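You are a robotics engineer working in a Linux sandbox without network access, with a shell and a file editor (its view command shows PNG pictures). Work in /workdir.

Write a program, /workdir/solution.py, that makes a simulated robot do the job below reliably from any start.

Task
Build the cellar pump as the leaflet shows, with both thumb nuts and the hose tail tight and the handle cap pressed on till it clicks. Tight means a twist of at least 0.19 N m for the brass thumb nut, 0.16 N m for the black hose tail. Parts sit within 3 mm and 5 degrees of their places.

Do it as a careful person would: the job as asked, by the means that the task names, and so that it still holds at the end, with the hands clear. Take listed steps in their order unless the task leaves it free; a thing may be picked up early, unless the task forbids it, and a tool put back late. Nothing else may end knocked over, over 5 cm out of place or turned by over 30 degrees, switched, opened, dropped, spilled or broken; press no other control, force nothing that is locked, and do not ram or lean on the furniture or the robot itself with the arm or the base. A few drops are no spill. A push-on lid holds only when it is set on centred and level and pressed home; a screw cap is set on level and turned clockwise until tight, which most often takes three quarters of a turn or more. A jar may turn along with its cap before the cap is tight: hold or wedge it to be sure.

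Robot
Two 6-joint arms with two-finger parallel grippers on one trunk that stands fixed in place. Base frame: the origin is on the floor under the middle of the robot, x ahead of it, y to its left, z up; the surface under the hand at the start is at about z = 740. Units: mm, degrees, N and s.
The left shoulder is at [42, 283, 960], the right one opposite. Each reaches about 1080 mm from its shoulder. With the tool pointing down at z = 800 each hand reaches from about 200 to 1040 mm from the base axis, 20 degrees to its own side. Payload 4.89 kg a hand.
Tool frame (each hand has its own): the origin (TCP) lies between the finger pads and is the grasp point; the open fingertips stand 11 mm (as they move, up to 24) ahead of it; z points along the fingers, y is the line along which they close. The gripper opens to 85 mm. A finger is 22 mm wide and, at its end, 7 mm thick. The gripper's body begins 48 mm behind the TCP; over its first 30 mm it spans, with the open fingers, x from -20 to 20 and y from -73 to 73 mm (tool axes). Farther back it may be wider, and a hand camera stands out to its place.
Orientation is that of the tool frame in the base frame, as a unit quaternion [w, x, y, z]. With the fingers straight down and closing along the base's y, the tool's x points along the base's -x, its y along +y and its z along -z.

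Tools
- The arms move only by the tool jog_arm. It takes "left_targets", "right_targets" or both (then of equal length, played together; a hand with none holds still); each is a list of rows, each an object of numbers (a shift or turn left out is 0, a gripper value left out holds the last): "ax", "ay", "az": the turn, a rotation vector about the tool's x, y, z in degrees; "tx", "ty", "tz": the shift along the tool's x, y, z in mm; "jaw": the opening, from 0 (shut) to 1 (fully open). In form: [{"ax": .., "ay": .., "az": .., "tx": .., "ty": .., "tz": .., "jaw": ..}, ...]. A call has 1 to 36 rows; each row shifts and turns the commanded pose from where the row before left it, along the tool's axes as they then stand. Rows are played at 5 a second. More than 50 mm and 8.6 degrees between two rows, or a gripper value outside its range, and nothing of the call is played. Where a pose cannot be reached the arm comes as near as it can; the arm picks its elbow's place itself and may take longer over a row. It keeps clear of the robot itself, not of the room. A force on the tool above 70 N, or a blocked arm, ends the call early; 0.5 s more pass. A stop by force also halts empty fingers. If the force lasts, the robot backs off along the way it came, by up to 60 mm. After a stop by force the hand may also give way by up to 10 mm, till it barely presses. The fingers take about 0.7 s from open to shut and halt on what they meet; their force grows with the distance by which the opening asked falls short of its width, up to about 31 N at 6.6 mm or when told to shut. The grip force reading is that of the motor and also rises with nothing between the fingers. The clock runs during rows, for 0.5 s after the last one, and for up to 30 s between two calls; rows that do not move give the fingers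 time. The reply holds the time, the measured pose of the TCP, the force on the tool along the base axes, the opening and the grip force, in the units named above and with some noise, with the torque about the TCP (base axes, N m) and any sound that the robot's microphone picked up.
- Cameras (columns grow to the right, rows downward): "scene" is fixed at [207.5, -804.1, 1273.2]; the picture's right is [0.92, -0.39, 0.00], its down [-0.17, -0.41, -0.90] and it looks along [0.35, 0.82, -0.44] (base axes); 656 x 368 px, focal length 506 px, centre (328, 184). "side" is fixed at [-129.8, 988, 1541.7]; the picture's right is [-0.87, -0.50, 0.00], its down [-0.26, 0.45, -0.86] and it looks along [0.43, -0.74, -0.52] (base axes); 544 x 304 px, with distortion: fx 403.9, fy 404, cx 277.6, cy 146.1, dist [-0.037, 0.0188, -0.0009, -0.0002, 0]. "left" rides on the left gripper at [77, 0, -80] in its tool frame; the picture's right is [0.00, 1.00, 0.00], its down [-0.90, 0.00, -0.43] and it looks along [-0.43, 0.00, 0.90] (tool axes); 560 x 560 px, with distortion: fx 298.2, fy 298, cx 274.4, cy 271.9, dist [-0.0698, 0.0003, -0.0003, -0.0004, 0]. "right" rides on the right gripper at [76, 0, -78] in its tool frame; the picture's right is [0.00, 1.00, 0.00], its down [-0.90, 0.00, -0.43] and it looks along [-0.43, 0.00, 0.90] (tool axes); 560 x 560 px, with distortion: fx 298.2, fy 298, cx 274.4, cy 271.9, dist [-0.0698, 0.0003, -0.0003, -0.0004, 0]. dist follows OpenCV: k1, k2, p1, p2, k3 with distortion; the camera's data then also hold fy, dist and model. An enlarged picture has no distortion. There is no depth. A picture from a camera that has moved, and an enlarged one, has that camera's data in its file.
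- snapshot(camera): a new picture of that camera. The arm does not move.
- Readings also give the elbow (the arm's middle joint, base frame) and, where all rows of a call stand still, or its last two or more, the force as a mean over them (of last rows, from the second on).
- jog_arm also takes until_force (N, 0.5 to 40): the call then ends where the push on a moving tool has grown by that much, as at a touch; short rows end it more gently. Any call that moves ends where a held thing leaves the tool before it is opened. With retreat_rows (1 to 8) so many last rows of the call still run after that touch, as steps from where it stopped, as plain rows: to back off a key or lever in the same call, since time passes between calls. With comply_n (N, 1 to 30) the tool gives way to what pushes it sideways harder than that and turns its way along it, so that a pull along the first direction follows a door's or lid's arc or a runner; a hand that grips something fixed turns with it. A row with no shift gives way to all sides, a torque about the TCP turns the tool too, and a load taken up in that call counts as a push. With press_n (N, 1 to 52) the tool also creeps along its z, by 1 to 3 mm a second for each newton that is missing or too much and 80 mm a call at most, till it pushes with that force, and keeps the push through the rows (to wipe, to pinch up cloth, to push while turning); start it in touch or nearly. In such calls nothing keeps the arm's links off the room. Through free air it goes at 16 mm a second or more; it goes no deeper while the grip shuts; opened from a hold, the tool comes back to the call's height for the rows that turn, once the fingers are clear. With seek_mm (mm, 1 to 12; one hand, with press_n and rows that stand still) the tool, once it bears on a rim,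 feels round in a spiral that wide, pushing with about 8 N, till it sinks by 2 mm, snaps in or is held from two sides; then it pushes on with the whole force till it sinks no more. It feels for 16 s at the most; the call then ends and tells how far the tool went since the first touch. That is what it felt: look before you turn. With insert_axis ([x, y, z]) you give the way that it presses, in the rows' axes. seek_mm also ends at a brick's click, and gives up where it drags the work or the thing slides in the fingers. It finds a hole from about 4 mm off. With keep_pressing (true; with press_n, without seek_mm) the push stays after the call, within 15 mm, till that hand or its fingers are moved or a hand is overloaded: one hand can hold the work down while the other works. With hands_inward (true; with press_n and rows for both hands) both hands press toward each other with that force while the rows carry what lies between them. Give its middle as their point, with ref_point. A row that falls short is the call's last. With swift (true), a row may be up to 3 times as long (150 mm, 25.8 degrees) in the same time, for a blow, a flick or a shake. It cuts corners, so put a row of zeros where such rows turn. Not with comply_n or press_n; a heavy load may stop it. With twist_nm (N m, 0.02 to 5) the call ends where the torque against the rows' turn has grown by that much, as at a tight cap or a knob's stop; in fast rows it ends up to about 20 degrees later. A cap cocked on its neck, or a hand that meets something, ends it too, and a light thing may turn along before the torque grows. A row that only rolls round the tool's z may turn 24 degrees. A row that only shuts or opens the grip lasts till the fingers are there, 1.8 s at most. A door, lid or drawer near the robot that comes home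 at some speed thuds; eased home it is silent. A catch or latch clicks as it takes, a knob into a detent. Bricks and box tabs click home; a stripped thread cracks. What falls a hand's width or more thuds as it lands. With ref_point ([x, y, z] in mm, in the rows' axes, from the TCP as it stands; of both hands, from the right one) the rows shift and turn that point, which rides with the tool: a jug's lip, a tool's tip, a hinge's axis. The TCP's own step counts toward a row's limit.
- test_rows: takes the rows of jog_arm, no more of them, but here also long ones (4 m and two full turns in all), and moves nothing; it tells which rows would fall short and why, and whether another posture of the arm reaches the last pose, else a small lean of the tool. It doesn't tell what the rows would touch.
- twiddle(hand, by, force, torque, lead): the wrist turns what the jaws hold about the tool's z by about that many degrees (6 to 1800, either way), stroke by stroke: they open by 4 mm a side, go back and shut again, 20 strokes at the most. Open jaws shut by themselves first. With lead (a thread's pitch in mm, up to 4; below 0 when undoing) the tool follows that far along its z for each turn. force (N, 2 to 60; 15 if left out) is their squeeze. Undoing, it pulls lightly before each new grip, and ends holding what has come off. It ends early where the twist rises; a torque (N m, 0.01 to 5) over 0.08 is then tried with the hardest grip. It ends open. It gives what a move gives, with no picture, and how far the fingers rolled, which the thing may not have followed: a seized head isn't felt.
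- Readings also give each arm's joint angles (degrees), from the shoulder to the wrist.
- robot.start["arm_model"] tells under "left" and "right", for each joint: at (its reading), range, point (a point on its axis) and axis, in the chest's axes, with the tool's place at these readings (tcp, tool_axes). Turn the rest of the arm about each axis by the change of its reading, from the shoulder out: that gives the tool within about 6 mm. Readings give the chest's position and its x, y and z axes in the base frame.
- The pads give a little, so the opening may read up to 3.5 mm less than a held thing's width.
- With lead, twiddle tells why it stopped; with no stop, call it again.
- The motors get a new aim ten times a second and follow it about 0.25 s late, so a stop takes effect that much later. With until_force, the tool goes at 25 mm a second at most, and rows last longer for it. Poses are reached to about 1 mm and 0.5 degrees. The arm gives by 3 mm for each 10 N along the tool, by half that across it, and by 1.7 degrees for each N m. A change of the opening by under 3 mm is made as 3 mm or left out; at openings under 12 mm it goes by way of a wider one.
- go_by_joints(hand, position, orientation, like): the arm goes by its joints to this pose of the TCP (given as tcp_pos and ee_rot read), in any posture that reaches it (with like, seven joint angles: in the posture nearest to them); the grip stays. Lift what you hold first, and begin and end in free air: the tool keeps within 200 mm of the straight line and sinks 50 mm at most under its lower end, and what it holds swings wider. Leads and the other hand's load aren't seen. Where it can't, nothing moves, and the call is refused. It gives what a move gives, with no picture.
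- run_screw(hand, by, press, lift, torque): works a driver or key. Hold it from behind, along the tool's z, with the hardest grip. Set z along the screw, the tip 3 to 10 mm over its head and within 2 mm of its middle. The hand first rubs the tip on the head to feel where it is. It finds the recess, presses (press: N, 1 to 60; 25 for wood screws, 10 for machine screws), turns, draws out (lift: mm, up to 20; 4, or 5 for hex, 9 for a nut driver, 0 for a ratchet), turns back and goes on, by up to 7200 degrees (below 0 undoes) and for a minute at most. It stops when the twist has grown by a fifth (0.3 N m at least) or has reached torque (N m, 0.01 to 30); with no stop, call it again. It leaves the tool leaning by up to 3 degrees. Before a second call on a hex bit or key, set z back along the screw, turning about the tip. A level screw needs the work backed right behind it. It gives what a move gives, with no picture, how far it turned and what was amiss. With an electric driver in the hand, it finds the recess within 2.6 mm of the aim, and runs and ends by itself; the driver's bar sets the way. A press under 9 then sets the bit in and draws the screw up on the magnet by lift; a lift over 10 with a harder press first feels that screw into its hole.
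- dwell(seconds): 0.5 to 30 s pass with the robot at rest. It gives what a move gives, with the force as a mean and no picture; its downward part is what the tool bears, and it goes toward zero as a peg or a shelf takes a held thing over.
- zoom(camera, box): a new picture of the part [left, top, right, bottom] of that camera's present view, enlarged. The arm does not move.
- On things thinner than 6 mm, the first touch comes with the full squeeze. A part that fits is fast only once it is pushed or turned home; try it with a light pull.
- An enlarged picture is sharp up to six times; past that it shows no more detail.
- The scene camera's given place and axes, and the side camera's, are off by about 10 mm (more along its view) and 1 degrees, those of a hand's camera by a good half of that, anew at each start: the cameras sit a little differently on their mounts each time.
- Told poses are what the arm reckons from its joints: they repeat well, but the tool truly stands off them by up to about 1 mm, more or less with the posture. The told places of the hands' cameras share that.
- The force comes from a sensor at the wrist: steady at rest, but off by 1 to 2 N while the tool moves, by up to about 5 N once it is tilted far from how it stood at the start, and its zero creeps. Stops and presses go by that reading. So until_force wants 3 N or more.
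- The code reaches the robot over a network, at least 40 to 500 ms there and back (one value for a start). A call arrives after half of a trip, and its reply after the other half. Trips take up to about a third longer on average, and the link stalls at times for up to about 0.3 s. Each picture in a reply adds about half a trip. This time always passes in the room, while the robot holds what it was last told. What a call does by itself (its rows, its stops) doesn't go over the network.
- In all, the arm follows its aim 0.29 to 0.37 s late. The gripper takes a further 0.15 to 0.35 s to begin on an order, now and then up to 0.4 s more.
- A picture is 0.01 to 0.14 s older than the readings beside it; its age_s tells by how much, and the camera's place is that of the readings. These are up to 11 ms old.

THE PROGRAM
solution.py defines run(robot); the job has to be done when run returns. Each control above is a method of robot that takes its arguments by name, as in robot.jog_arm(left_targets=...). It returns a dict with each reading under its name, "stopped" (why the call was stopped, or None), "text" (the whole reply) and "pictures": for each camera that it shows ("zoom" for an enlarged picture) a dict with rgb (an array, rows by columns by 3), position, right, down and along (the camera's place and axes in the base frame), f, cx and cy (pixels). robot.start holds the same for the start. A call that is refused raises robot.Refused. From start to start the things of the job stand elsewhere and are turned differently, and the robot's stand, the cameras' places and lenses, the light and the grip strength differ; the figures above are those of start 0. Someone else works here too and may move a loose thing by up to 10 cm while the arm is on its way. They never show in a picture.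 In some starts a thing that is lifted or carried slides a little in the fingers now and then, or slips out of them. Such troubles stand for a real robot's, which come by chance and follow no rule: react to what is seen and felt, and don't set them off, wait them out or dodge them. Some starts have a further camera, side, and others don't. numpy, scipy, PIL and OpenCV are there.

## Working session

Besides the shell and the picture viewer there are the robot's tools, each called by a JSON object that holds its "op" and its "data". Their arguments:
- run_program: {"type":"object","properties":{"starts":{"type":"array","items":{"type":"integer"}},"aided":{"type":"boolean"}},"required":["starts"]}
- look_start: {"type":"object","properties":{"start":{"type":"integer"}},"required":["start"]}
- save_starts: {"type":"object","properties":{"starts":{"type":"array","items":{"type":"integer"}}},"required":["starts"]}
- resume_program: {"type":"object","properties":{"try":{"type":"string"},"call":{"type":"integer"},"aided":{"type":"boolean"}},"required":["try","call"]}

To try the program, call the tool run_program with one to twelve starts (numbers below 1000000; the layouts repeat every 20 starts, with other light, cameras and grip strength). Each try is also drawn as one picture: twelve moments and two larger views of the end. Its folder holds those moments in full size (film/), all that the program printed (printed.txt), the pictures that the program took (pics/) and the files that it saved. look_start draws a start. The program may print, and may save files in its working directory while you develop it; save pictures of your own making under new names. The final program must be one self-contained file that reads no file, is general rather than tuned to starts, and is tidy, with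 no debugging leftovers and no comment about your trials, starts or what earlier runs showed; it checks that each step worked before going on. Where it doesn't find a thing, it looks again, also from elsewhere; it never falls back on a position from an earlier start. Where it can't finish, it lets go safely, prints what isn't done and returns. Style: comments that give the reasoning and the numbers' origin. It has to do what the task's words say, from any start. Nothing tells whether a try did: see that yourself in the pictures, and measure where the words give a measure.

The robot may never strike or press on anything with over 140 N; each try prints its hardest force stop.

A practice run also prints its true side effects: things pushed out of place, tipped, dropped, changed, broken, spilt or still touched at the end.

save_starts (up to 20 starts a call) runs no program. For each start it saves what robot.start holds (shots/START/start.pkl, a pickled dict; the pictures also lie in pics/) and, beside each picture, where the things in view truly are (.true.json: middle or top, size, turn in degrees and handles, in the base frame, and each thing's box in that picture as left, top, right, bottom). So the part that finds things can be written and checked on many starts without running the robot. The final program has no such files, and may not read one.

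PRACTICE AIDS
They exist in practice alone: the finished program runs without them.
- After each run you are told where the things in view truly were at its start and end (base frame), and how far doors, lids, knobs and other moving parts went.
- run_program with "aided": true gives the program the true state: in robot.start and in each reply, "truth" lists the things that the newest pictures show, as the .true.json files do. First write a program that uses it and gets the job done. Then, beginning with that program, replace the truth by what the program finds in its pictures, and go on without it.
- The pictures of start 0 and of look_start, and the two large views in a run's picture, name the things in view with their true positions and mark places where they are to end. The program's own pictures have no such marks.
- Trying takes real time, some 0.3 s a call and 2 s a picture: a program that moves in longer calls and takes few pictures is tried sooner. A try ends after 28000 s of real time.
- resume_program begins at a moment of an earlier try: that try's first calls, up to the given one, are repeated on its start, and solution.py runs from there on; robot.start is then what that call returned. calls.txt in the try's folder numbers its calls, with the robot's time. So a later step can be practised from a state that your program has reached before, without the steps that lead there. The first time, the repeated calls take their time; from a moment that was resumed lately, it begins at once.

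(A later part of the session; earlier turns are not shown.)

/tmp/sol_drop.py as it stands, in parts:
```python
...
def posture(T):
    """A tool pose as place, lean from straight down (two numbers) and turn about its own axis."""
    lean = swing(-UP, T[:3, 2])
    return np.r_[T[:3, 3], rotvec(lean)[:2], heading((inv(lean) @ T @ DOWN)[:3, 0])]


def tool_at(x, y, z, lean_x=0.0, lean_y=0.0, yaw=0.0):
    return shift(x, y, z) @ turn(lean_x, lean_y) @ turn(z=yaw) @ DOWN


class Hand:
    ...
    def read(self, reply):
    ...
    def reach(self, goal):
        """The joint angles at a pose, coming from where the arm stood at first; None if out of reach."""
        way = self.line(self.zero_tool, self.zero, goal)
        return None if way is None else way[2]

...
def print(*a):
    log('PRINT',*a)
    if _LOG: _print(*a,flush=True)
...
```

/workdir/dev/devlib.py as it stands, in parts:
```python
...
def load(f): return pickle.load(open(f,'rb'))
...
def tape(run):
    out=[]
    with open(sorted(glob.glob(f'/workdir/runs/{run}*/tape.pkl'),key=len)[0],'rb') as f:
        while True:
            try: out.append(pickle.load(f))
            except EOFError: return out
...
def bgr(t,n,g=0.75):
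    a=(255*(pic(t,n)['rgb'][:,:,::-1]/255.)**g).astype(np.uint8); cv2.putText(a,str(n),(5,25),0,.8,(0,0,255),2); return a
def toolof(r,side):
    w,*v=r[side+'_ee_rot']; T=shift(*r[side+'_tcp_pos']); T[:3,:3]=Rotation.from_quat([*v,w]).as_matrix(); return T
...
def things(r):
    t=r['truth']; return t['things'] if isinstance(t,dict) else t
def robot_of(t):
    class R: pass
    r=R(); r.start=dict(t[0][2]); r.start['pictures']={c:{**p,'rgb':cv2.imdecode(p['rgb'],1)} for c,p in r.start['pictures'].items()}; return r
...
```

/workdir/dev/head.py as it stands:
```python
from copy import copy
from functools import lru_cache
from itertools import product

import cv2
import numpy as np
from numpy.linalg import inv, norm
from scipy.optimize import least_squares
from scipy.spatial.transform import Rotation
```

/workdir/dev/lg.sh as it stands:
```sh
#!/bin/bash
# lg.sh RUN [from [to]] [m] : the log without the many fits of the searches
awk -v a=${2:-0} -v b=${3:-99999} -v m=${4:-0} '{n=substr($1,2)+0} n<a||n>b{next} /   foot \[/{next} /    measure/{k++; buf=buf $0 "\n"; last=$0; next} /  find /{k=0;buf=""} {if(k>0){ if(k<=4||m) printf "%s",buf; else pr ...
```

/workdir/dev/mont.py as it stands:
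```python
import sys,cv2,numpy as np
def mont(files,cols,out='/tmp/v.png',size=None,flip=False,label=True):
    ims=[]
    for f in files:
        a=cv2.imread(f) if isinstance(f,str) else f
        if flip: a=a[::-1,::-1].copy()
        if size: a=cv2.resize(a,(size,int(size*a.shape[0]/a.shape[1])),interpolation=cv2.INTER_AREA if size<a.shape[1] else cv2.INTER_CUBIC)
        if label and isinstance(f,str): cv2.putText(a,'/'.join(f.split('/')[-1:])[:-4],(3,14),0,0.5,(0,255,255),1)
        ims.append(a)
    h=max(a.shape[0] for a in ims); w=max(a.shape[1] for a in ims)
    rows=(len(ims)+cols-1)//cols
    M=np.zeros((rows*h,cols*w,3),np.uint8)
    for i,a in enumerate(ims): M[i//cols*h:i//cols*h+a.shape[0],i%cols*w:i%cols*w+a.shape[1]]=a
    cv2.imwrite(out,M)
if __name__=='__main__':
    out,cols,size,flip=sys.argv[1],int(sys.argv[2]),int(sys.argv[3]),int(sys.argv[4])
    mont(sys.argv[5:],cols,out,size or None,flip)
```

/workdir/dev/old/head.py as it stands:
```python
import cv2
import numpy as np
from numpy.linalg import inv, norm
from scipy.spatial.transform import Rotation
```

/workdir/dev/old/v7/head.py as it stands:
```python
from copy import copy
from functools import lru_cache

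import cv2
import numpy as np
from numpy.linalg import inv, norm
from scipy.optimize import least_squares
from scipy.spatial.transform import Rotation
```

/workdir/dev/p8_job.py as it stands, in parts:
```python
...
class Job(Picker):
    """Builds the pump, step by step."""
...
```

```bash
cd /workdir/dev; for s in 6 7 8 9; do echo == $s; ./lg.sh 022_start$s | grep -E "DROP |thud|heard" | cut -c1-150; done
```

```text
== 6
#49 123s ~ jog_arm heard: thud
#49 123s DROP strainer ring row 6 of 17 [-102.6 -52.44 118.59]
#74 183s DROP casing row 4 of 18 [-309.66 72.36 144.13]
#102 259s DROP shaft row 3 of 15 [138.69 -59.93 140.44]
#150 349s DROP impeller row 7 of 15 [146.54 128.4 145.57]
#176 408s DROP sealing ring row 2 of 19 [-150.85 132.52 127.69]
#204 472s ~ jog_arm heard: thud
#204 472s DROP motor row 8 of 18 [118.99 46.46 168.74]
#234 548s DROP thumb nut row 2 of 19 [-56.37 155.08 129.15]
#242 567s ~ jog_arm heard: thud
#242 567s DROP thumb nut row 8 of 19 [132.1 61.32 130.23]
#268 623s DROP valve poppet row 2 of 16 [ 197.87 -136.92 123.61]
#309 710s ~ jog_arm heard: thud | stopped in row 6 (left hand): the held thing left the tool; the commanded pose is now the measured one
#350 794s DROP hose tail row 4 of 12 [ 143.95 -103.55 123.58]
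#389 878s ~ jog_arm heard: thud
#389 878s DROP handle cap row 5 of 27 [ 67.27 109.21 210.84]
#411 926s ~ jog_arm heard: snap
== 7
#62 157s ~ jog_arm heard: thud
#62 157s DROP strainer ring row 6 of 15 [-39.5 -0.29 118.63]
#90 223s DROP casing row 3 of 18 [-331.52 38.04 144.13]
#119 299s DROP shaft row 2 of 15 [150.34 -64.63 140.53]
#163 390s DROP impeller row 8 of 15 [ 9.24 0.43 145.71]
#192 462s DROP sealing ring row 3 of 19 [-145.6 128.4 126.97]
#223 530s ~ jog_arm heard: thud
#223 530s DROP motor row 3 of 17 [240.68 111.3 167.72]
#252 604s ~ jog_arm heard: thud
#252 604s DROP thumb nut row 8 of 19 [-62.78 67. 129.82]
#283 670s DROP thumb nut row 3 of 20 [ 2.48 83.78 179.64]
#310 728s ~ jog_arm heard: thud
#310 728s DROP valve poppet row 3 of 15 [198.48 -41.32 132.18]
#338 786s DROP hose tail row 7 of 30 [ 219.19 -106.78 91.6 ]
#380 875s ~ jog_arm heard: thud
#380 875s DROP handle cap row 7 of 23 [ 45.23 133.59 210.72]
#404 928s ~ jog_arm heard: snap
== 8
#51 119s DROP strainer ring row 5 of 16 [-121.93 -53.2 119.08]
#76 175s ~ jog_arm heard: thud
#76 175s DROP casing row 5 of 18 [-243.91 79. 143.8 ]
#103 248s DROP shaft row 2 of 15 [149.2 -64.62 140.84]
#150 332s ~ jog_arm heard: thud
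#150 332s DROP impeller row 5 of 15 [112.59 1.87 144.9 ]
#176 388s DROP sealing ring row 5 of 19 [-118.36 105.17 128.29]
#253 544s ~ jog_arm heard: thud
#253 544s DROP motor row 5 of 18 [257.82 97.58 168.51]
#276 602s ~ jog_arm heard: thud
#276 602s DROP thumb nut row 8 of 19 [-27.65 61.13 129.99]
#313 696s ~ jog_arm heard: thud
#313 696s DROP thumb nut row 3 of 19 [ 16.09 84.67 130.37]
#338 751s ~ jog_arm heard: thud
#338 751s DROP valve poppet row 5 of 16 [151.46 -91.58 132.92]
#403 896s DROP hose tail row 2 of 19 [320.25 -41.06 125.23]
#440 978s ~ jog_arm heard: thud
#440 978s DROP handle cap row 6 of 21 [ 86.23 84.77 140.84]
== 9
#51 120s DROP strainer ring row 2 of 18 [-258.47 -87.68 118.36]
#88 202s ~ jog_arm heard: thud
#88 202s DROP casing row 5 of 18 [-237.77 99.06 144.68]
#114 277s DROP shaft row 2 of 15 [150.36 -64.8 140.93]
#190 419s DROP impeller row 7 of 14 [ 8.9 0.66 145.42]
#230 506s DROP sealing ring row 3 of 19 [-145.39 129.07 128.47]
#317 695s ~ jog_arm heard: thud
#317 695s DROP motor row 8 of 18 [115.21 44.9 169.33]
#346 764s ~ jog_arm heard: thud
#346 764s DROP thumb nut row 3 of 19 [-109.29 58.5 129.95]
#376 824s ~ jog_arm heard: thud
#376 824s DROP thumb nut row 7 of 18 [ 13.18 40.59 190.79]
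#416 900s ~ jog_arm heard: thud
#416 900s DROP valve poppet row 3 of 16 [243.83 -95.55 133.08]
#457 982s ~ jog_arm heard: thud
#457 982s DROP hose tail row 7 of 14 [ 36.17 -134.68 159.51]
#495 1059s ~ jog_arm heard: thud
#495 1059s DROP handle cap row 7 of 25 [ 72.42 123.42 210.68]
#517 1107s ~ jog_arm heard: snap
```

```bash
cd /workdir/dev; f(){ ./lg.sh $1 $2 $3 | grep -vE "^#[0-9]* [0-9]*s +(measure|survey)" | cut -c1-190; }; f 022_start6 102 140; echo ......; f 022_start6 228 243; echo ......; f 022_start6 268 340
```

```text
#102 259s DROP shaft row 3 of 15 [138.69 -59.93 140.44]
#103 261s PRINT With the shaft: DROPPED.
#109 266s find shaft 0.57 (array([144.69, -64.28, 32.94]), 9)
#109 266s grip right [ 645.52 -195.47 822.08 9. -0.02 -0.13] merit 15.82 of 192
#112 277s find shaft 0.74 (array([149.36, -64.16, 32.99]), 0)
#112 277s grip right [ 645.63 -194.26 822.6 -0.01 -0. -0.14] merit 16.71 of 192
#114 280s find shaft 0.78 (array([149.43, -64.07, 32.99]), 0)
#117 287s closed 6.1 35.4 [ 0. 0.4 -0.2] [ 645.4 -194.6 822.5]
#118 288s ~ jog_arm stopped in row 5 (right hand): the held thing left the tool; the commanded pose is now the measured one
#118 288s PRINT With the shaft: an arm was stopped: stopped in row 5 (right hand): the held thing left the tool; the commanded pose is now the measured one.
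#124 294s find shaft 0.54 (array([144.89, -65.19, 32.94]), 9)
#124 294s grip right [ 644.74 -195.66 822.09 9. 0.2 -0.12] merit 15.82 of 192
#127 304s find shaft 0.74 (array([149.35, -64.8 , 32.99]), 0)
#127 304s grip right [ 644.99 -194.24 822.6 -0.01 -0. -0.12] merit 16.71 of 192
#129 307s find shaft 0.77 (array([149.58, -65.11, 32.99]), 0)
#132 314s closed 6.1 35.1 [ 0.4 0.7 -0.2] [ 644.8 -194.2 822.8]
#136 321s held shaft 0.73 [-0.11 -0.38 0.47] [-0.13 -0.15 0. ]
#136 321s off [ 0.24 -0.29 -34.4 ] 0.12 grasp [ 0.14 0.11 71.18] [-0. 0. -1.]
#138 328s lowered False [-0.1 0.1 -0.2] [-0.2 -0.5 5.5] [-0.05 0.14 0.03]
#140 328s sits shaft 0.75 [-0.11 -0.48 -0.65] [-0.5 -0.31 -0. ]
......
#229 537s find thumb nut 0.55 (array([-56.42, 154.19, 7.94]), 0)
#233 546s closed 25.6 36.6 [-0.2 -0.5 0. ] [865.1 11.1 780. ]
#234 548s DROP thumb nut row 2 of 19 [-56.37 155.08 129.15]
#235 550s PRINT With the thumb nut: DROPPED.
#235 550s PRINT FAILED thumb nut the left arm cannot reach a pose
#235 550s #### checkpoint 6 cpu 135.3 real 821
#235 550s grip right [ 848.65 -260.68 781.55 -0. 0.04 -0.13] merit 15.77 of 96
#238 556s find thumb nut 0.66 (array([215.12, 139.29, 7.96]), 0)
#241 563s closed 26.0 36.5 [0.1 0.3 0.3] [ 849. -260.6 780.6]
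#242 567s ~ jog_arm heard: thud
#242 567s DROP thumb nut row 8 of 19 [132.1 61.32 130.23]
#243 569s PRINT With the thumb nut: DROPPED.
......
#268 623s DROP valve poppet row 2 of 16 [ 197.87 -136.92 123.61]
#269 624s PRINT With the valve poppet: DROPPED.
#275 630s find valve poppet 0.35 (array([ 197.17, -140.39, -1.61]), 95)
#278 640s find valve poppet 0.56 (array([ 196.96, -140.58, -2.74]), 67)
#278 640s grip right [ 573.24 -241.91 770.6 0.45 8.18 -3.12] merit 1.37 of 12
#280 644s find valve poppet 0.68 (array([ 197.02, -140.3 , -2.31]), 67)
#284 653s closed 20.8 37.0 [0.1 0.2 1.6] [ 573.3 -242.6 771.9]
#286 658s held valve poppet 0.71 [ 0.97 -0. 0.09] [-0.25 0.37 0. ]
#286 658s PRINT With the valve poppet: the valve poppet cannot be handed over.
#291 672s find valve poppet 0.58 (array([240.12, 60.43, 9.05]), 67)
#291 672s grip right [ 770.08 -296.12 779.56 7.77 0.05 -89.65] merit 1.08 of 16
#293 677s find valve poppet 0.7 (array([240.02, 60.46, 9.63]), 67)
#296 684s closed 20.4 37.2 [0.7 0.6 0.4] [ 770.2 -296. 780.8]
#298 688s held valve poppet 0.8 [ 0.79 -0.09 0.14] [-0.52 -0.12 -0. ]
#298 688s hand over [589.8 -45.7 951.1 37.46 -0.03 -90.09] [589.71 -6.86 965.85 -37.38 -0.5 31.59] -1.61
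#304 699s closed 10.1 36.9 [-0.7 -0.9 3.2] [589.3 -6.8 966.4]
#309 710s ~ jog_arm heard: thud | stopped in row 6 (left hand): the held thing left the tool; the commanded pose is now the measured one
#309 710s PRINT With the valve poppet: an arm was stopped: stopped in row 6 (left hand): the held thing left the tool; the commanded pose is now the measured one.
#315 715s find valve poppet 0.49 (array([ 114.19, -179.75, -1.5 ]), 90)
#315 715s grip right [ 538.55 -144.62 770.94 -0.02 0.01 59.33] merit 21.02 of 172
#318 726s find valve poppet 0.64 (array([ 114.14, -179.27, -1.57]), 90)
#322 734s closed 12.0 37.0 [0.3 0.5 0.8] [ 539.1 -144.2 770.8]
#324 740s held valve poppet 0.77 [ 0.45 -0.51 0.28] [-0.13 0.03 -0. ]
#324 740s hand over [590.5 -45.5 951.6 45.26 0.06 -90.26] [591.12 0.87 968.28 -45.07 0.17 0.09] 17.0
#330 751s closed 10.1 36.6 [-1.2 -1.2 3.8] [590.6 0.3 968.7]
#336 762s held valve poppet 0.4 [ 0.17 -0.36 -0.11] [-0.38 0.03 -0. ]
#336 762s off [ 0.5 -0.46 -27.33] 0.48 grasp [-0.47 0.17 42.79] [ 0.01 0. -1. ]
```

```bash
cd /workdir/dev; f(){ ./lg.sh $1 $2 $3 | grep -vE "^#[0-9]* [0-9]*s +(survey)" | cut -c1-190; }; f 022_start7 45 62; echo ......; f 022_start7 119 150;  echo ......; f 022_start9 51 72;  echo ......; f 022_start9 114 170 | grep -v "sits\|lowered"
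```

```text
#47 116s find strainer ring 0.82 (array([-173.52, -86. , 8.37]), 0)
#49 123s measure strainer ring [-171.4 -88.28 0.27] [ 1.49 -0.41] 0.03 [0.04]
#49 123s PRINT With the strainer ring: the strainer ring has moved.
#55 129s find strainer ring 0.72 (array([-170.12, -1.73, 8.66]), 0)
#55 129s grip left [608.71 224.9 777.22 0.05 -0.02 -0.14] merit 13.0 of 96
#58 144s find strainer ring 0.81 (array([-170.67, -0.78, 8.47]), 0)
#60 150s measure strainer ring [-170.65 -0.89 -1.21] [ 0.05 -0.06] -0.52 [0.69]
#60 150s measure strainer ring [-170.65 -0.82 -1.27] [ 0.09 -0.07] 0.27 [0.73 0.69]
#61 154s closed 58.1 45.1 [ 0.1 -0.6 -0.1] [609.8 225.7 776. ]
#62 157s ~ jog_arm heard: thud
#62 157s DROP strainer ring row 6 of 15 [-39.5 -0.29 118.63]
......
#119 299s DROP shaft row 2 of 15 [150.34 -64.63 140.53]
#120 301s PRINT With the shaft: DROPPED.
#126 306s find shaft 0.67 (array([ 1.67, -80.33, 32.27]), 13)
#129 317s find shaft 0.46 (array([ 3.41, -80.07, 32.26]), 8)
#131 322s find shaft 0.09 (array([ 25.64, -119.66, 3.02]), 90)
#131 322s PRINT With the shaft: the shaft is not where it was.
#137 328s find shaft 0.64 (array([145.32, -64.83, 32.92]), 9)
#137 328s grip right [544.87 -96.45 822.53 9.28 0.01 -0.14] merit 15.79 of 192
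#140 339s find shaft 0.76 (array([149.27, -63.74, 32.55]), 3)
#140 339s grip right [544.26 -94.89 822.61 0.84 -2.57 -0.35] merit 16.44 of 192
#142 342s find shaft 0.75 (array([150.07, -65.4 , 32.99]), 0)
#144 347s measure shaft [149.73 -64.71 -1.7 ] [-0.36 -0.09] -0.22 [0.71]
#144 347s measure shaft [149.99 -63.26 -2.55] [ 0.37 -0.18] -0.21 [0.59 0.57]
#146 351s closed 5.9 43.1 [ 1. -0.8 0.6] [546.7 -94.9 819.6]
#150 358s measure shaft [ -0.1 -17.09 36.76] [-18.62 -0.15] -0.26 [0.29 0.07] (+25)
#150 358s held shaft 0.86 [-0.52 -1.26 1.8 ] [-0.03 0.19 -0. ]
#150 358s off [ 1.3 -0.24 -35.37] 0.17 grasp [ 1.74 0.52 67.85] [-0. -0. -1.]
......
#51 120s DROP strainer ring row 2 of 18 [-258.47 -87.68 118.36]
#52 122s PRINT With the strainer ring: DROPPED.
#58 128s find strainer ring 0.71 (array([-257.48, -87.99, 10.02]), 0)
#58 128s grip left [472.65 262.74 776.37 -0.06 0. -0.1 ] merit 15.12 of 96
#61 139s find strainer ring 0.78 (array([-257.89, -87.7 , 8.6 ]), 0)
#63 145s measure strainer ring [-260.08 -89.4 -1.25] [-4.48 -0.02] -0.05 [0.03]
#63 145s PRINT With the strainer ring: the strainer ring has moved.
#69 151s find strainer ring 0.74 (array([-169.64, -61.01, 9.92]), 0)
#69 151s grip left [499.49 174.85 776.27 -0.03 0.01 -0.1 ] merit 14.79 of 192
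#72 163s find strainer ring 0.81 (array([-169.45, -60.35, 8.67]), 0)
......
#114 277s DROP shaft row 2 of 15 [150.36 -64.8 140.93]
#115 278s PRINT With the shaft: DROPPED.
#121 283s find shaft 0.64 (array([149.19, -94.44, 5.68]), 88)
#121 283s grip right [ 447.59 -145.12 780.37 0.16 -2.35 -176.19] merit 11.72 of 44
#124 294s find shaft 0.86 (array([ 150.91, -117.82, 2.72]), 86)
#124 294s grip right [ 440.54 -145.69 778.07 0.21 -3.85 -176.91] merit 0.56 of 16
#126 296s find shaft 0.86 (array([ 151.03, -118.48, 2.47]), 84)
#128 302s measure shaft [ 152.89 -150.88 -0.49] [-84.09 -4.75] -86.27 [0.92]
#128 302s measure shaft [ 152.91 -151.26 -0.88] [-84.21 -4.77] -86.25 [0.85 0.91]
#129 304s closed 0.0 11.5 [0.1 0.6 7. ] [ 439.1 -145.1 781. ]
#129 304s PRINT With the shaft: the fingers missed the shaft.
#135 312s find shaft 0.62 (array([ 146.95, -115.48, 2.98]), 90)
#135 312s grip right [ 461.43 -140.34 778.39 -0. 0. 4.44] merit 11.69 of 32
#138 321s find shaft 0.93 (array([ 148.01, -118.05, 2.77]), 89)
#140 327s measure shaft [145.71 -85.21 4.29] [91.85 6.29] -85.89 [0.95]
#140 327s measure shaft [145.71 -85.11 4.22] [92.19 6.35] -85.92 [0.96 0.95]
#142 330s closed 0.0 11.6 [0.4 0.2 5.3] [ 457.4 -141.4 781.9]
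#142 330s PRINT With the shaft: the fingers missed the shaft.
#148 336s find shaft 0.67 (array([ 146.85, -115.71, 2.99]), 90)
#148 336s grip right [ 461.19 -140.17 778.39 -0. 0. 4.65] merit 11.69 of 32
#151 346s find shaft 0.89 (array([ 147.78, -117.97, 2.99]), 90)
#153 352s measure shaft [145.47 -85.44 3.07] [89.99 7.14] -86.07 [0.96]
#153 352s measure shaft [145.27 -84.52 2.07] [89.1 7.1] 94.65 [0.69 0.82]
#155 355s closed 6.0 21.0 [1. 0.5 0.1] [ 459.7 -141.8 777.1]
#157 360s measure shaft [ -6.04 -120.57 172.55] [ -0.44 -45.52] 0.65 [0.53]
#157 360s held shaft 0.53 [-0.27 -0.5 0.15] [-0.15 -0.55 0. ]
#157 360s hand over [440.3 6.1 952.1 44.97 0.15 -90.26] [440.21 61.73 973.81 -45.52 0.51 0.19] 17.0
#160 365s measure shaft [ -5.25 -120.63 172.76] [ -0.29 -45.68] 0.64 [0.79]
#162 368s measure shaft [ -5.13 -121.88 172.32] [ -1.77 -45.56] 0.64 [0.79]
#162 368s measure shaft [ -4.87 -123.51 172.48] [ -3.54 -45.76] 0.65 [0.75 0.74]
#164 372s closed 6.0 20.5 [-0.7 -0.5 0.9] [440.4 60.8 973.4]
```

```bash
cd /workdir/dev; f(){ ./lg.sh $1 $2 $3 | grep -vE "^#[0-9]* [0-9]*s +(survey|measure)" | cut -c1-190; }; f 022_start8 176 205; echo ......; f 022_start8 338 400;  echo ......; f 022_start9 230 305; echo; for s in 6 7 8 9; do ./lg.sh 022_start$s | grep -E "to the rim|bed |sits seal" | cut -c1-150; echo; done
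```

```text
#176 388s DROP sealing ring row 5 of 19 [-118.36 105.17 128.29]
#177 390s PRINT With the sealing ring: DROPPED.
#183 395s find sealing ring 0.68 (array([-162.5 , 114.15, 8.75]), 13)
#183 395s grip left [670.02 68.22 779.96 -0.46 -12.82 -89.97] merit -0.91 of 4
#186 405s find sealing ring 0.64 (array([-161.9, 114.3, 9.7]), 15)
#186 405s grip left [671.18 70.73 779.6 -10.4 -10.48 -31.09] merit 2.32 of 36
#188 410s find sealing ring 0.63 (array([-161.8 , 114.59, 9.86]), 166)
#190 414s find sealing ring 0.63 (array([-161.6 , 114.7 , 9.36]), 166)
#192 418s find sealing ring 0.62 (array([-162.64, 114.26, 9.38]), 166)
#194 422s find sealing ring 0.64 (array([-162.07, 114.95, 9.35]), 166)
#194 422s PRINT With the sealing ring: no grip on the sealing ring was found.
#200 429s find sealing ring 0.68 (array([-162.59, 114.01, 8.78]), 12)
#200 429s grip left [670.04 68.42 780.03 -0.79 -12.33 -59.97] merit -0.37 of 12
#203 439s find sealing ring 0.6 (array([-161.97, 114.51, 9.79]), 166)
#205 443s find sealing ring 0.63 (array([-161.96, 114.91, 9.6 ]), 166)
......
#338 751s ~ jog_arm heard: thud
#338 751s DROP valve poppet row 5 of 16 [151.46 -91.58 132.92]
#339 753s PRINT With the valve poppet: DROPPED.
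#345 758s find valve poppet 0.61 (array([ 221.62, -165.25, -2.85]), 68)
#348 768s find valve poppet 0.61 (array([ 221.83, -165.34, -3.15]), 67)
#350 772s find valve poppet 0.51 (array([ 221.96, -164.4 , -3.16]), 67)
#352 776s find valve poppet 0.59 (array([ 221.29, -165.5 , -2.62]), 67)
#354 780s find valve poppet 0.53 (array([ 222.39, -165.34, -2.47]), 66)
#356 784s find valve poppet 0.49 (array([ 221.72, -164.38, -2.61]), 67)
#356 784s PRINT With the valve poppet: no grip on the valve poppet was found.
#362 790s find valve poppet 0.6 (array([ 222.11, -165.46, -2.58]), 68)
#362 790s grip right [ 392.2 -310.8 770.49 -15.11 -4.31 168.55] merit -12.92 of 22
#365 801s find valve poppet 0.7 (array([ 222.41, -165.46, -3.09]), 67)
#368 810s closed 20.4 35.7 [-0.6 0.2 -0.7] [ 391.8 -311.4 770.1]
#371 820s held valve poppet 0.76 [ 0.82 -0.17 -0.07] [-0.01 0.01 0. ]
#371 820s PRINT With the valve poppet: the valve poppet cannot be handed over.
#374 832s grip right [ 540.35 -349.7 779.79 -0.12 0. -90.17] merit 10.05 of 38
#376 834s find valve poppet 0.67 (array([240.96, -19.82, 9.02]), 67)
#379 842s closed 12.0 35.9 [-0.5 0.3 1.7] [ 541. -353.8 778.3]
#381 846s held valve poppet 0.75 [ 0.14 -0.42 0.4 ] [-1.43 0.21 0. ]
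#381 846s hand over [440.4 -94.1 951.9 37.2 0.25 -90. ] [ 439.66 -51.64 969.61 -37.45 -1.39 -101.85] 10.11
#389 859s closed 10.0 35.9 [0.1 4.1 0.7] [439.5 -52.5 970.1]
#396 879s #### checkpoint 8 cpu 239.27 real 1267
#396 879s grip right [ 505.55 -420.65 787.27 -6.23 12.1 -152.73] merit 20.08 of 99
#399 886s find hose tail 0.6 (array([320.19, -41.06, 16.18]), 104)
......
#230 506s DROP sealing ring row 3 of 19 [-145.39 129.07 128.47]
#231 507s PRINT With the sealing ring: DROPPED.
#237 513s find sealing ring 0.75 (array([-150.09, 174.51, 10.32]), 17)
#237 513s grip left [740.6 154.78 780.68 0.35 16.86 -0.12] merit 2.11 of 14
#240 524s find sealing ring 0.86 (array([-150.3 , 174.59, 9.83]), 17)
#243 535s closed 40.4 1.4 [0.4 1.8 0.3] [741.3 155.7 781.6]
#245 539s held sealing ring 0.05 [-0.01 -0.12 -3.93] [ 0.02 -0.07 -0. ]
#245 539s PRINT With the sealing ring: the sealing ring is not seen in the fingers.
#251 547s find sealing ring 0.07 (array([-0.13, 2.13, 54.98]), 15)
#251 547s find sealing ring 0.76 (array([-163.23, 176.71, 7.98]), 11)
#251 547s grip left [740.62 167.34 777.64 2.2 10.87 -15.31] merit 5.15 of 28
#254 558s find sealing ring 0.91 (array([-163.51, 176.77, 7.21]), 11)
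#257 568s closed 39.6 1.3 [ 0.2 -0.4 2. ] [740.7 168. 776.8]
#259 572s held sealing ring 0.8 [ 0.27 -0.11 -1.28] [-0.11 -0.52 -0. ]
#259 572s off [ -0.05 -0.1 -44.26] 0.6 grasp [-0.32 -0.11 22.97] [ 0.01 0. -1. ]
#261 577s lowered False 6.78 [-0.26 -0.2 6.36] [0.7 0.7 0. ] 58.0
#262 579s to the rim [ 0.54 -0.5 1.96] [0.5 0.9 3.4] 58.0
#265 583s sits sealing ring 0.82 [-2.2 -4.27 1.36] [-8.73 3.07 -0. ]
#268 586s sits sealing ring 0.42 [-2.48 -3.95 1.03] [-4.74 1.77 0. ]
#272 599s bed -90 False 3.48 [0.3 0. 1.4]
#276 608s bed 0 False 4.58 [-0.4 0.2 1.2]
#279 611s sits sealing ring 0.82 [-0.91 -3.56 1.49] [-8.2 0.44 -0. ]
#282 615s sits sealing ring 0.5 [-0.82 -2.3 4. ] [-1.63 -3.03 0. ]
#286 626s bed -45 False 4.18 [0.4 0.6 2.5]
#290 636s bed 45 False 3.68 [0. 0.2 1.7]
#293 639s sits sealing ring 0.79 [-0.85 -3.07 0.75] [-7.51 1.01 -0. ]
#296 643s sits sealing ring 0.83 [-1.22 -3.47 1.54] [-8.2 1.19 -0. ]
#303 664s bed -90 True 2.38 [0.3 0.1 2. ]

#194 449s to the rim [ 0.5 -0.11 0.93] [0.4 0.2 2.1] 58.8
#197 453s sits sealing ring 0.81 [ 0.28 -0.15 -0.55] [-0.06 -0.85 -0. ]

#213 508s to the rim [ 0.53 -0.27 2.12] [0.1 0.1 2.7] 58.9
#216 512s sits sealing ring 0.87 [ 0.09 0.3 -0.58] [-0.09 -0.92 -0. ]


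#262 579s to the rim [ 0.54 -0.5 1.96] [0.5 0.9 3.4] 58.0
#265 583s sits sealing ring 0.82 [-2.2 -4.27 1.36] [-8.73 3.07 -0. ]
#268 586s sits sealing ring 0.42 [-2.48 -3.95 1.03] [-4.74 1.77 0. ]
#272 599s bed -90 False 3.48 [0.3 0. 1.4]
#276 608s bed 0 False 4.58 [-0.4 0.2 1.2]
#279 611s sits sealing ring 0.82 [-0.91 -3.56 1.49] [-8.2 0.44 -0. ]
#282 615s sits sealing ring 0.5 [-0.82 -2.3 4. ] [-1.63 -3.03 0. ]
#286 626s bed -45 False 4.18 [0.4 0.6 2.5]
#290 636s bed 45 False 3.68 [0. 0.2 1.7]
#293 639s sits sealing ring 0.79 [-0.85 -3.07 0.75] [-7.51 1.01 -0. ]
#296 643s sits sealing ring 0.83 [-1.22 -3.47 1.54] [-8.2 1.19 -0. ]
#303 664s bed -90 True 2.38 [0.3 0.1 2. ]
#307 674s bed 0 True 3.58 [ 0.2 -0.1 0.3]
#310 678s sits sealing ring 0.88 [ 0. 0.85 -0.42] [-0.04 -1.01 0. ]
```

```bash
cd /workdir/dev; cat > /tmp/a.py <<'EOF'
exec(open('/workdir/dev/devlib.py').read())
t=tape('022_start8')
for n in (183,186,188,190,194):
    print(n,t[n][0],[x for x in things(t[n][2]) if 'seal' in x['name']])
ims=[bgr(t,n) for n in (186,188,190)]
t=tape('022_start9')
for n in (259,260,261,262,263,264,265,268):
    r=t[n][2]; print(n,t[n][0],r.get('left_tcp_pos'),r.get('left_finger_gap'),[(x['centre'],x['tilt'],x['size']) for x in things(r) if 'seal' in x['name']] if 'truth' in r else '')
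print(posture(toolof(t[262][2],'left')))
ims+=[bgr(t,n) for n in (259,265,268)]
mont(ims,3,size=480)
EOF
python3 /tmp/a.py
```

```text
183 zoom [{'name': 'blue sealing ring', 'centre': [675.0, 67.0, 763.0], 'size': [59.0, 59.0, 8.0], 'yaw': -136.0, 'tilt': 166, 'foot_top_z': [752.0, 775.0]}]
186 zoom [{'name': 'blue sealing ring', 'centre': [675.0, 67.0, 763.0], 'size': [59.0, 59.0, 8.0], 'yaw': -136.0, 'tilt': 166, 'foot_top_z': [752.0, 775.0]}]
188 zoom [{'name': 'blue sealing ring', 'centre': [675.0, 67.0, 763.0], 'size': [59.0, 59.0, 8.0], 'yaw': -136.0, 'tilt': 166, 'foot_top_z': [752.0, 775.0]}]
190 zoom [{'name': 'blue sealing ring', 'centre': [675.0, 67.0, 763.0], 'size': [59.0, 59.0, 8.0], 'yaw': -136.0, 'tilt': 166, 'foot_top_z': [752.0, 775.0]}]
194 zoom [{'name': 'blue sealing ring', 'centre': [675.0, 67.0, 763.0], 'size': [59.0, 59.0, 8.0], 'yaw': -136.0, 'tilt': 166, 'foot_top_z': [752.0, 775.0]}]
259 zoom None None [([559.0, 5.0, 851.0], 0, [59.0, 59.0, 8.0])]
260 jog_arm [559.8, 5.2, 859.3] 39.6 [([559.0, 5.0, 843.0], 1, [59.0, 59.0, 8.0])]
261 jog_arm [559.5, 5.0, 829.6] 58.0 [([558.0, 5.0, 816.0], 1, [59.0, 59.0, 8.0])]
262 jog_arm [560.3, 4.7, 825.2] 58.0 [([559.0, 5.0, 812.0], 1, [59.0, 59.0, 8.0])]
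263 jog_arm [559.2, 5.2, 823.9] 63.2 [([559.0, 5.0, 807.0], 3, [59.0, 59.0, 8.0])]
264 jog_arm [559.4, 5.2, 856.6] 69.2 [([558.0, 1.0, 807.0], 10, [59.0, 59.0, 8.0])]
265 zoom None None [([558.0, 1.0, 807.0], 10, [59.0, 59.0, 8.0])]
268 zoom None None [([558.0, 1.0, 807.0], 10, [59.0, 59.0, 8.0])]
[560.3    4.7  825.2    0.     0.34   0.  ]
```

View /tmp/v.png

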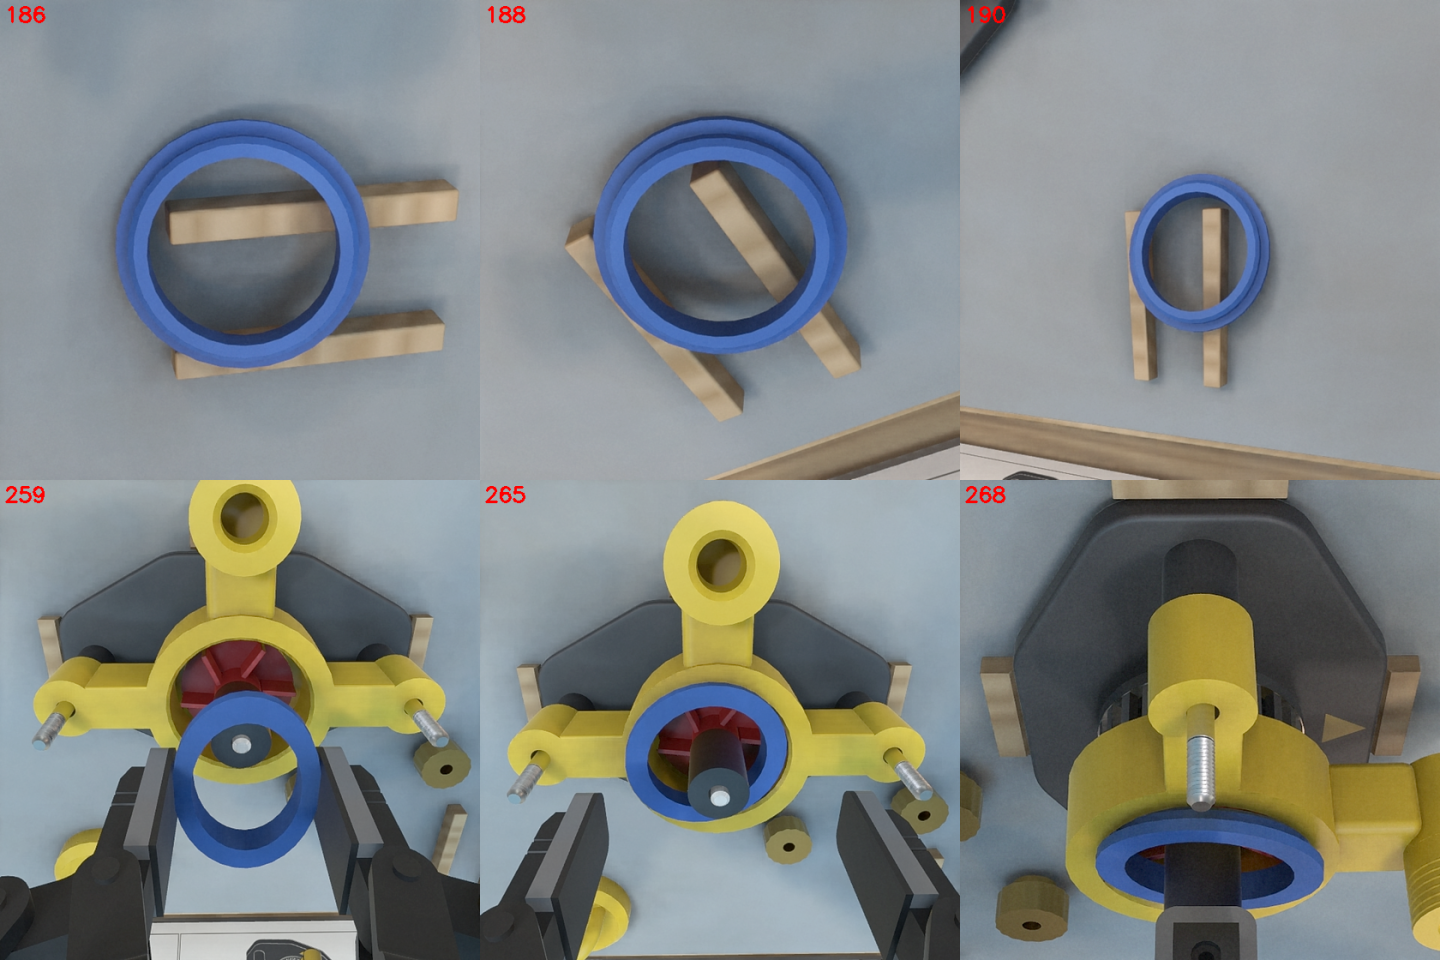

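```bash
cd /workdir/dev; cat > /tmp/a.py <<'EOF'
exec(open('/workdir/dev/devlib.py').read())
t=tape('022_start6'); job=Job(robot_of(t)); h=job.hands[1]
for y in (-150,0,150,300,450):
    print(y,[ (x,max([z for z in range(760,1150,10) if h.reach(tool_at(x,y,z)) is not None],default=None)) for x in (800,840,870,900,930,960)])
print(h.limits, h.reach(tool_at(865,11,950)))
import json
for k in range(20):
    s=load(f'/workdir/shots/{k}/start.pkl'); th=[]
    for f in glob.glob(f'/workdir/shots/{k}/pics/*.true.json'):
        x=json.load(open(f)); th+=x['things'] if isinstance(x,dict) else x
    f=[t for t in th if t['name']=='pump foot'][0]
    print(k,f['centre'][:2],s['chest position'],max((t['centre'][0],t['centre'][1],t['name']) for t in th if 'leaflet' not in t['name']))
EOF
python3 /tmp/a.py
```

```text
-150 [(800, None), (840, None), (870, None), (900, None), (930, None), (960, None)]
0 [(800, 1050), (840, 960), (870, 850), (900, None), (930, None), (960, None)]
150 [(800, 1140), (840, 1100), (870, 1050), (900, 970), (930, 860), (960, None)]
300 [(800, 1140), (840, 1140), (870, 1120), (900, 1060), (930, 980), (960, 870)]
450 [(800, 1140), (840, 1140), (870, 1130), (900, 1070), (930, 1000), (960, 910)]
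(array([-160.,  -85.,    0.,   10.,    0.,   20., -168.]), array([160., 105.,   0., 152., 200., 160., 168.])) None
0 [560.0, 5.0] [-0.0, -0.1, 960.0] (737.0, -294.0, 'pump motor')
1 [560.0, -95.0] [0.1, -0.3, 959.9] (746.0, -9.0, 'brass thumb nut')
2 [560.0, 55.0] [-0.1, -0.0, 960.0] (720.0, 126.0, 'brass thumb nut')
3 [660.0, 5.0] [-0.0, 0.1, 960.1] (806.0, -199.0, 'red impeller')
4 [660.0, 5.0] [0.2, -0.1, 960.1] (831.0, 58.0, 'brass thumb nut')
5 [610.0, 55.0] [0.1, -0.1, 959.9] (771.0, 93.0, 'red impeller')
6 [710.0, -45.0] [0.1, 0.0, 959.9] (865.0, 11.0, 'brass thumb nut')
7 [610.0, 55.0] [-0.2, 0.2, 960.2] (770.0, 1.0, 'yellow handle cap')
8 [560.0, -95.0] [-0.0, -0.0, 960.0] (697.0, -116.0, 'brass thumb nut')
9 [560.0, 5.0] [0.2, -0.1, 960.0] (704.0, -78.0, 'yellow handle cap')
10 [610.0, 5.0] [0.1, 0.0, 959.9] (786.0, 64.0, 'brass thumb nut')
11 [560.0, -45.0] [0.1, -0.1, 960.0] (693.0, 105.0, 'blue sealing ring')
12 [710.0, -45.0] [-0.0, -0.0, 960.1] (867.0, -156.0, 'yellow handle cap')
13 [660.0, 5.0] [-0.0, -0.1, 960.0] (838.0, -215.0, 'brass thumb nut')
14 [560.0, 105.0] [-0.0, -0.2, 960.0] (700.0, -220.0, 'pump motor')
15 [660.0, -45.0] [0.2, -0.0, 960.1] (838.0, -230.0, 'brass thumb nut')
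16 [710.0, -45.0] [0.0, -0.0, 960.0] (872.0, -220.0, 'yellow handle cap')
17 [660.0, -45.0] [0.1, -0.1, 959.9] (832.0, -78.0, 'yellow handle cap')
18 [660.0, 105.0] [0.0, -0.0, 960.1] (845.0, 314.0, 'brass thumb nut')
19 [710.0, 5.0] [-0.1, -0.2, 959.7] (843.0, 155.0, 'blue sealing ring')
```

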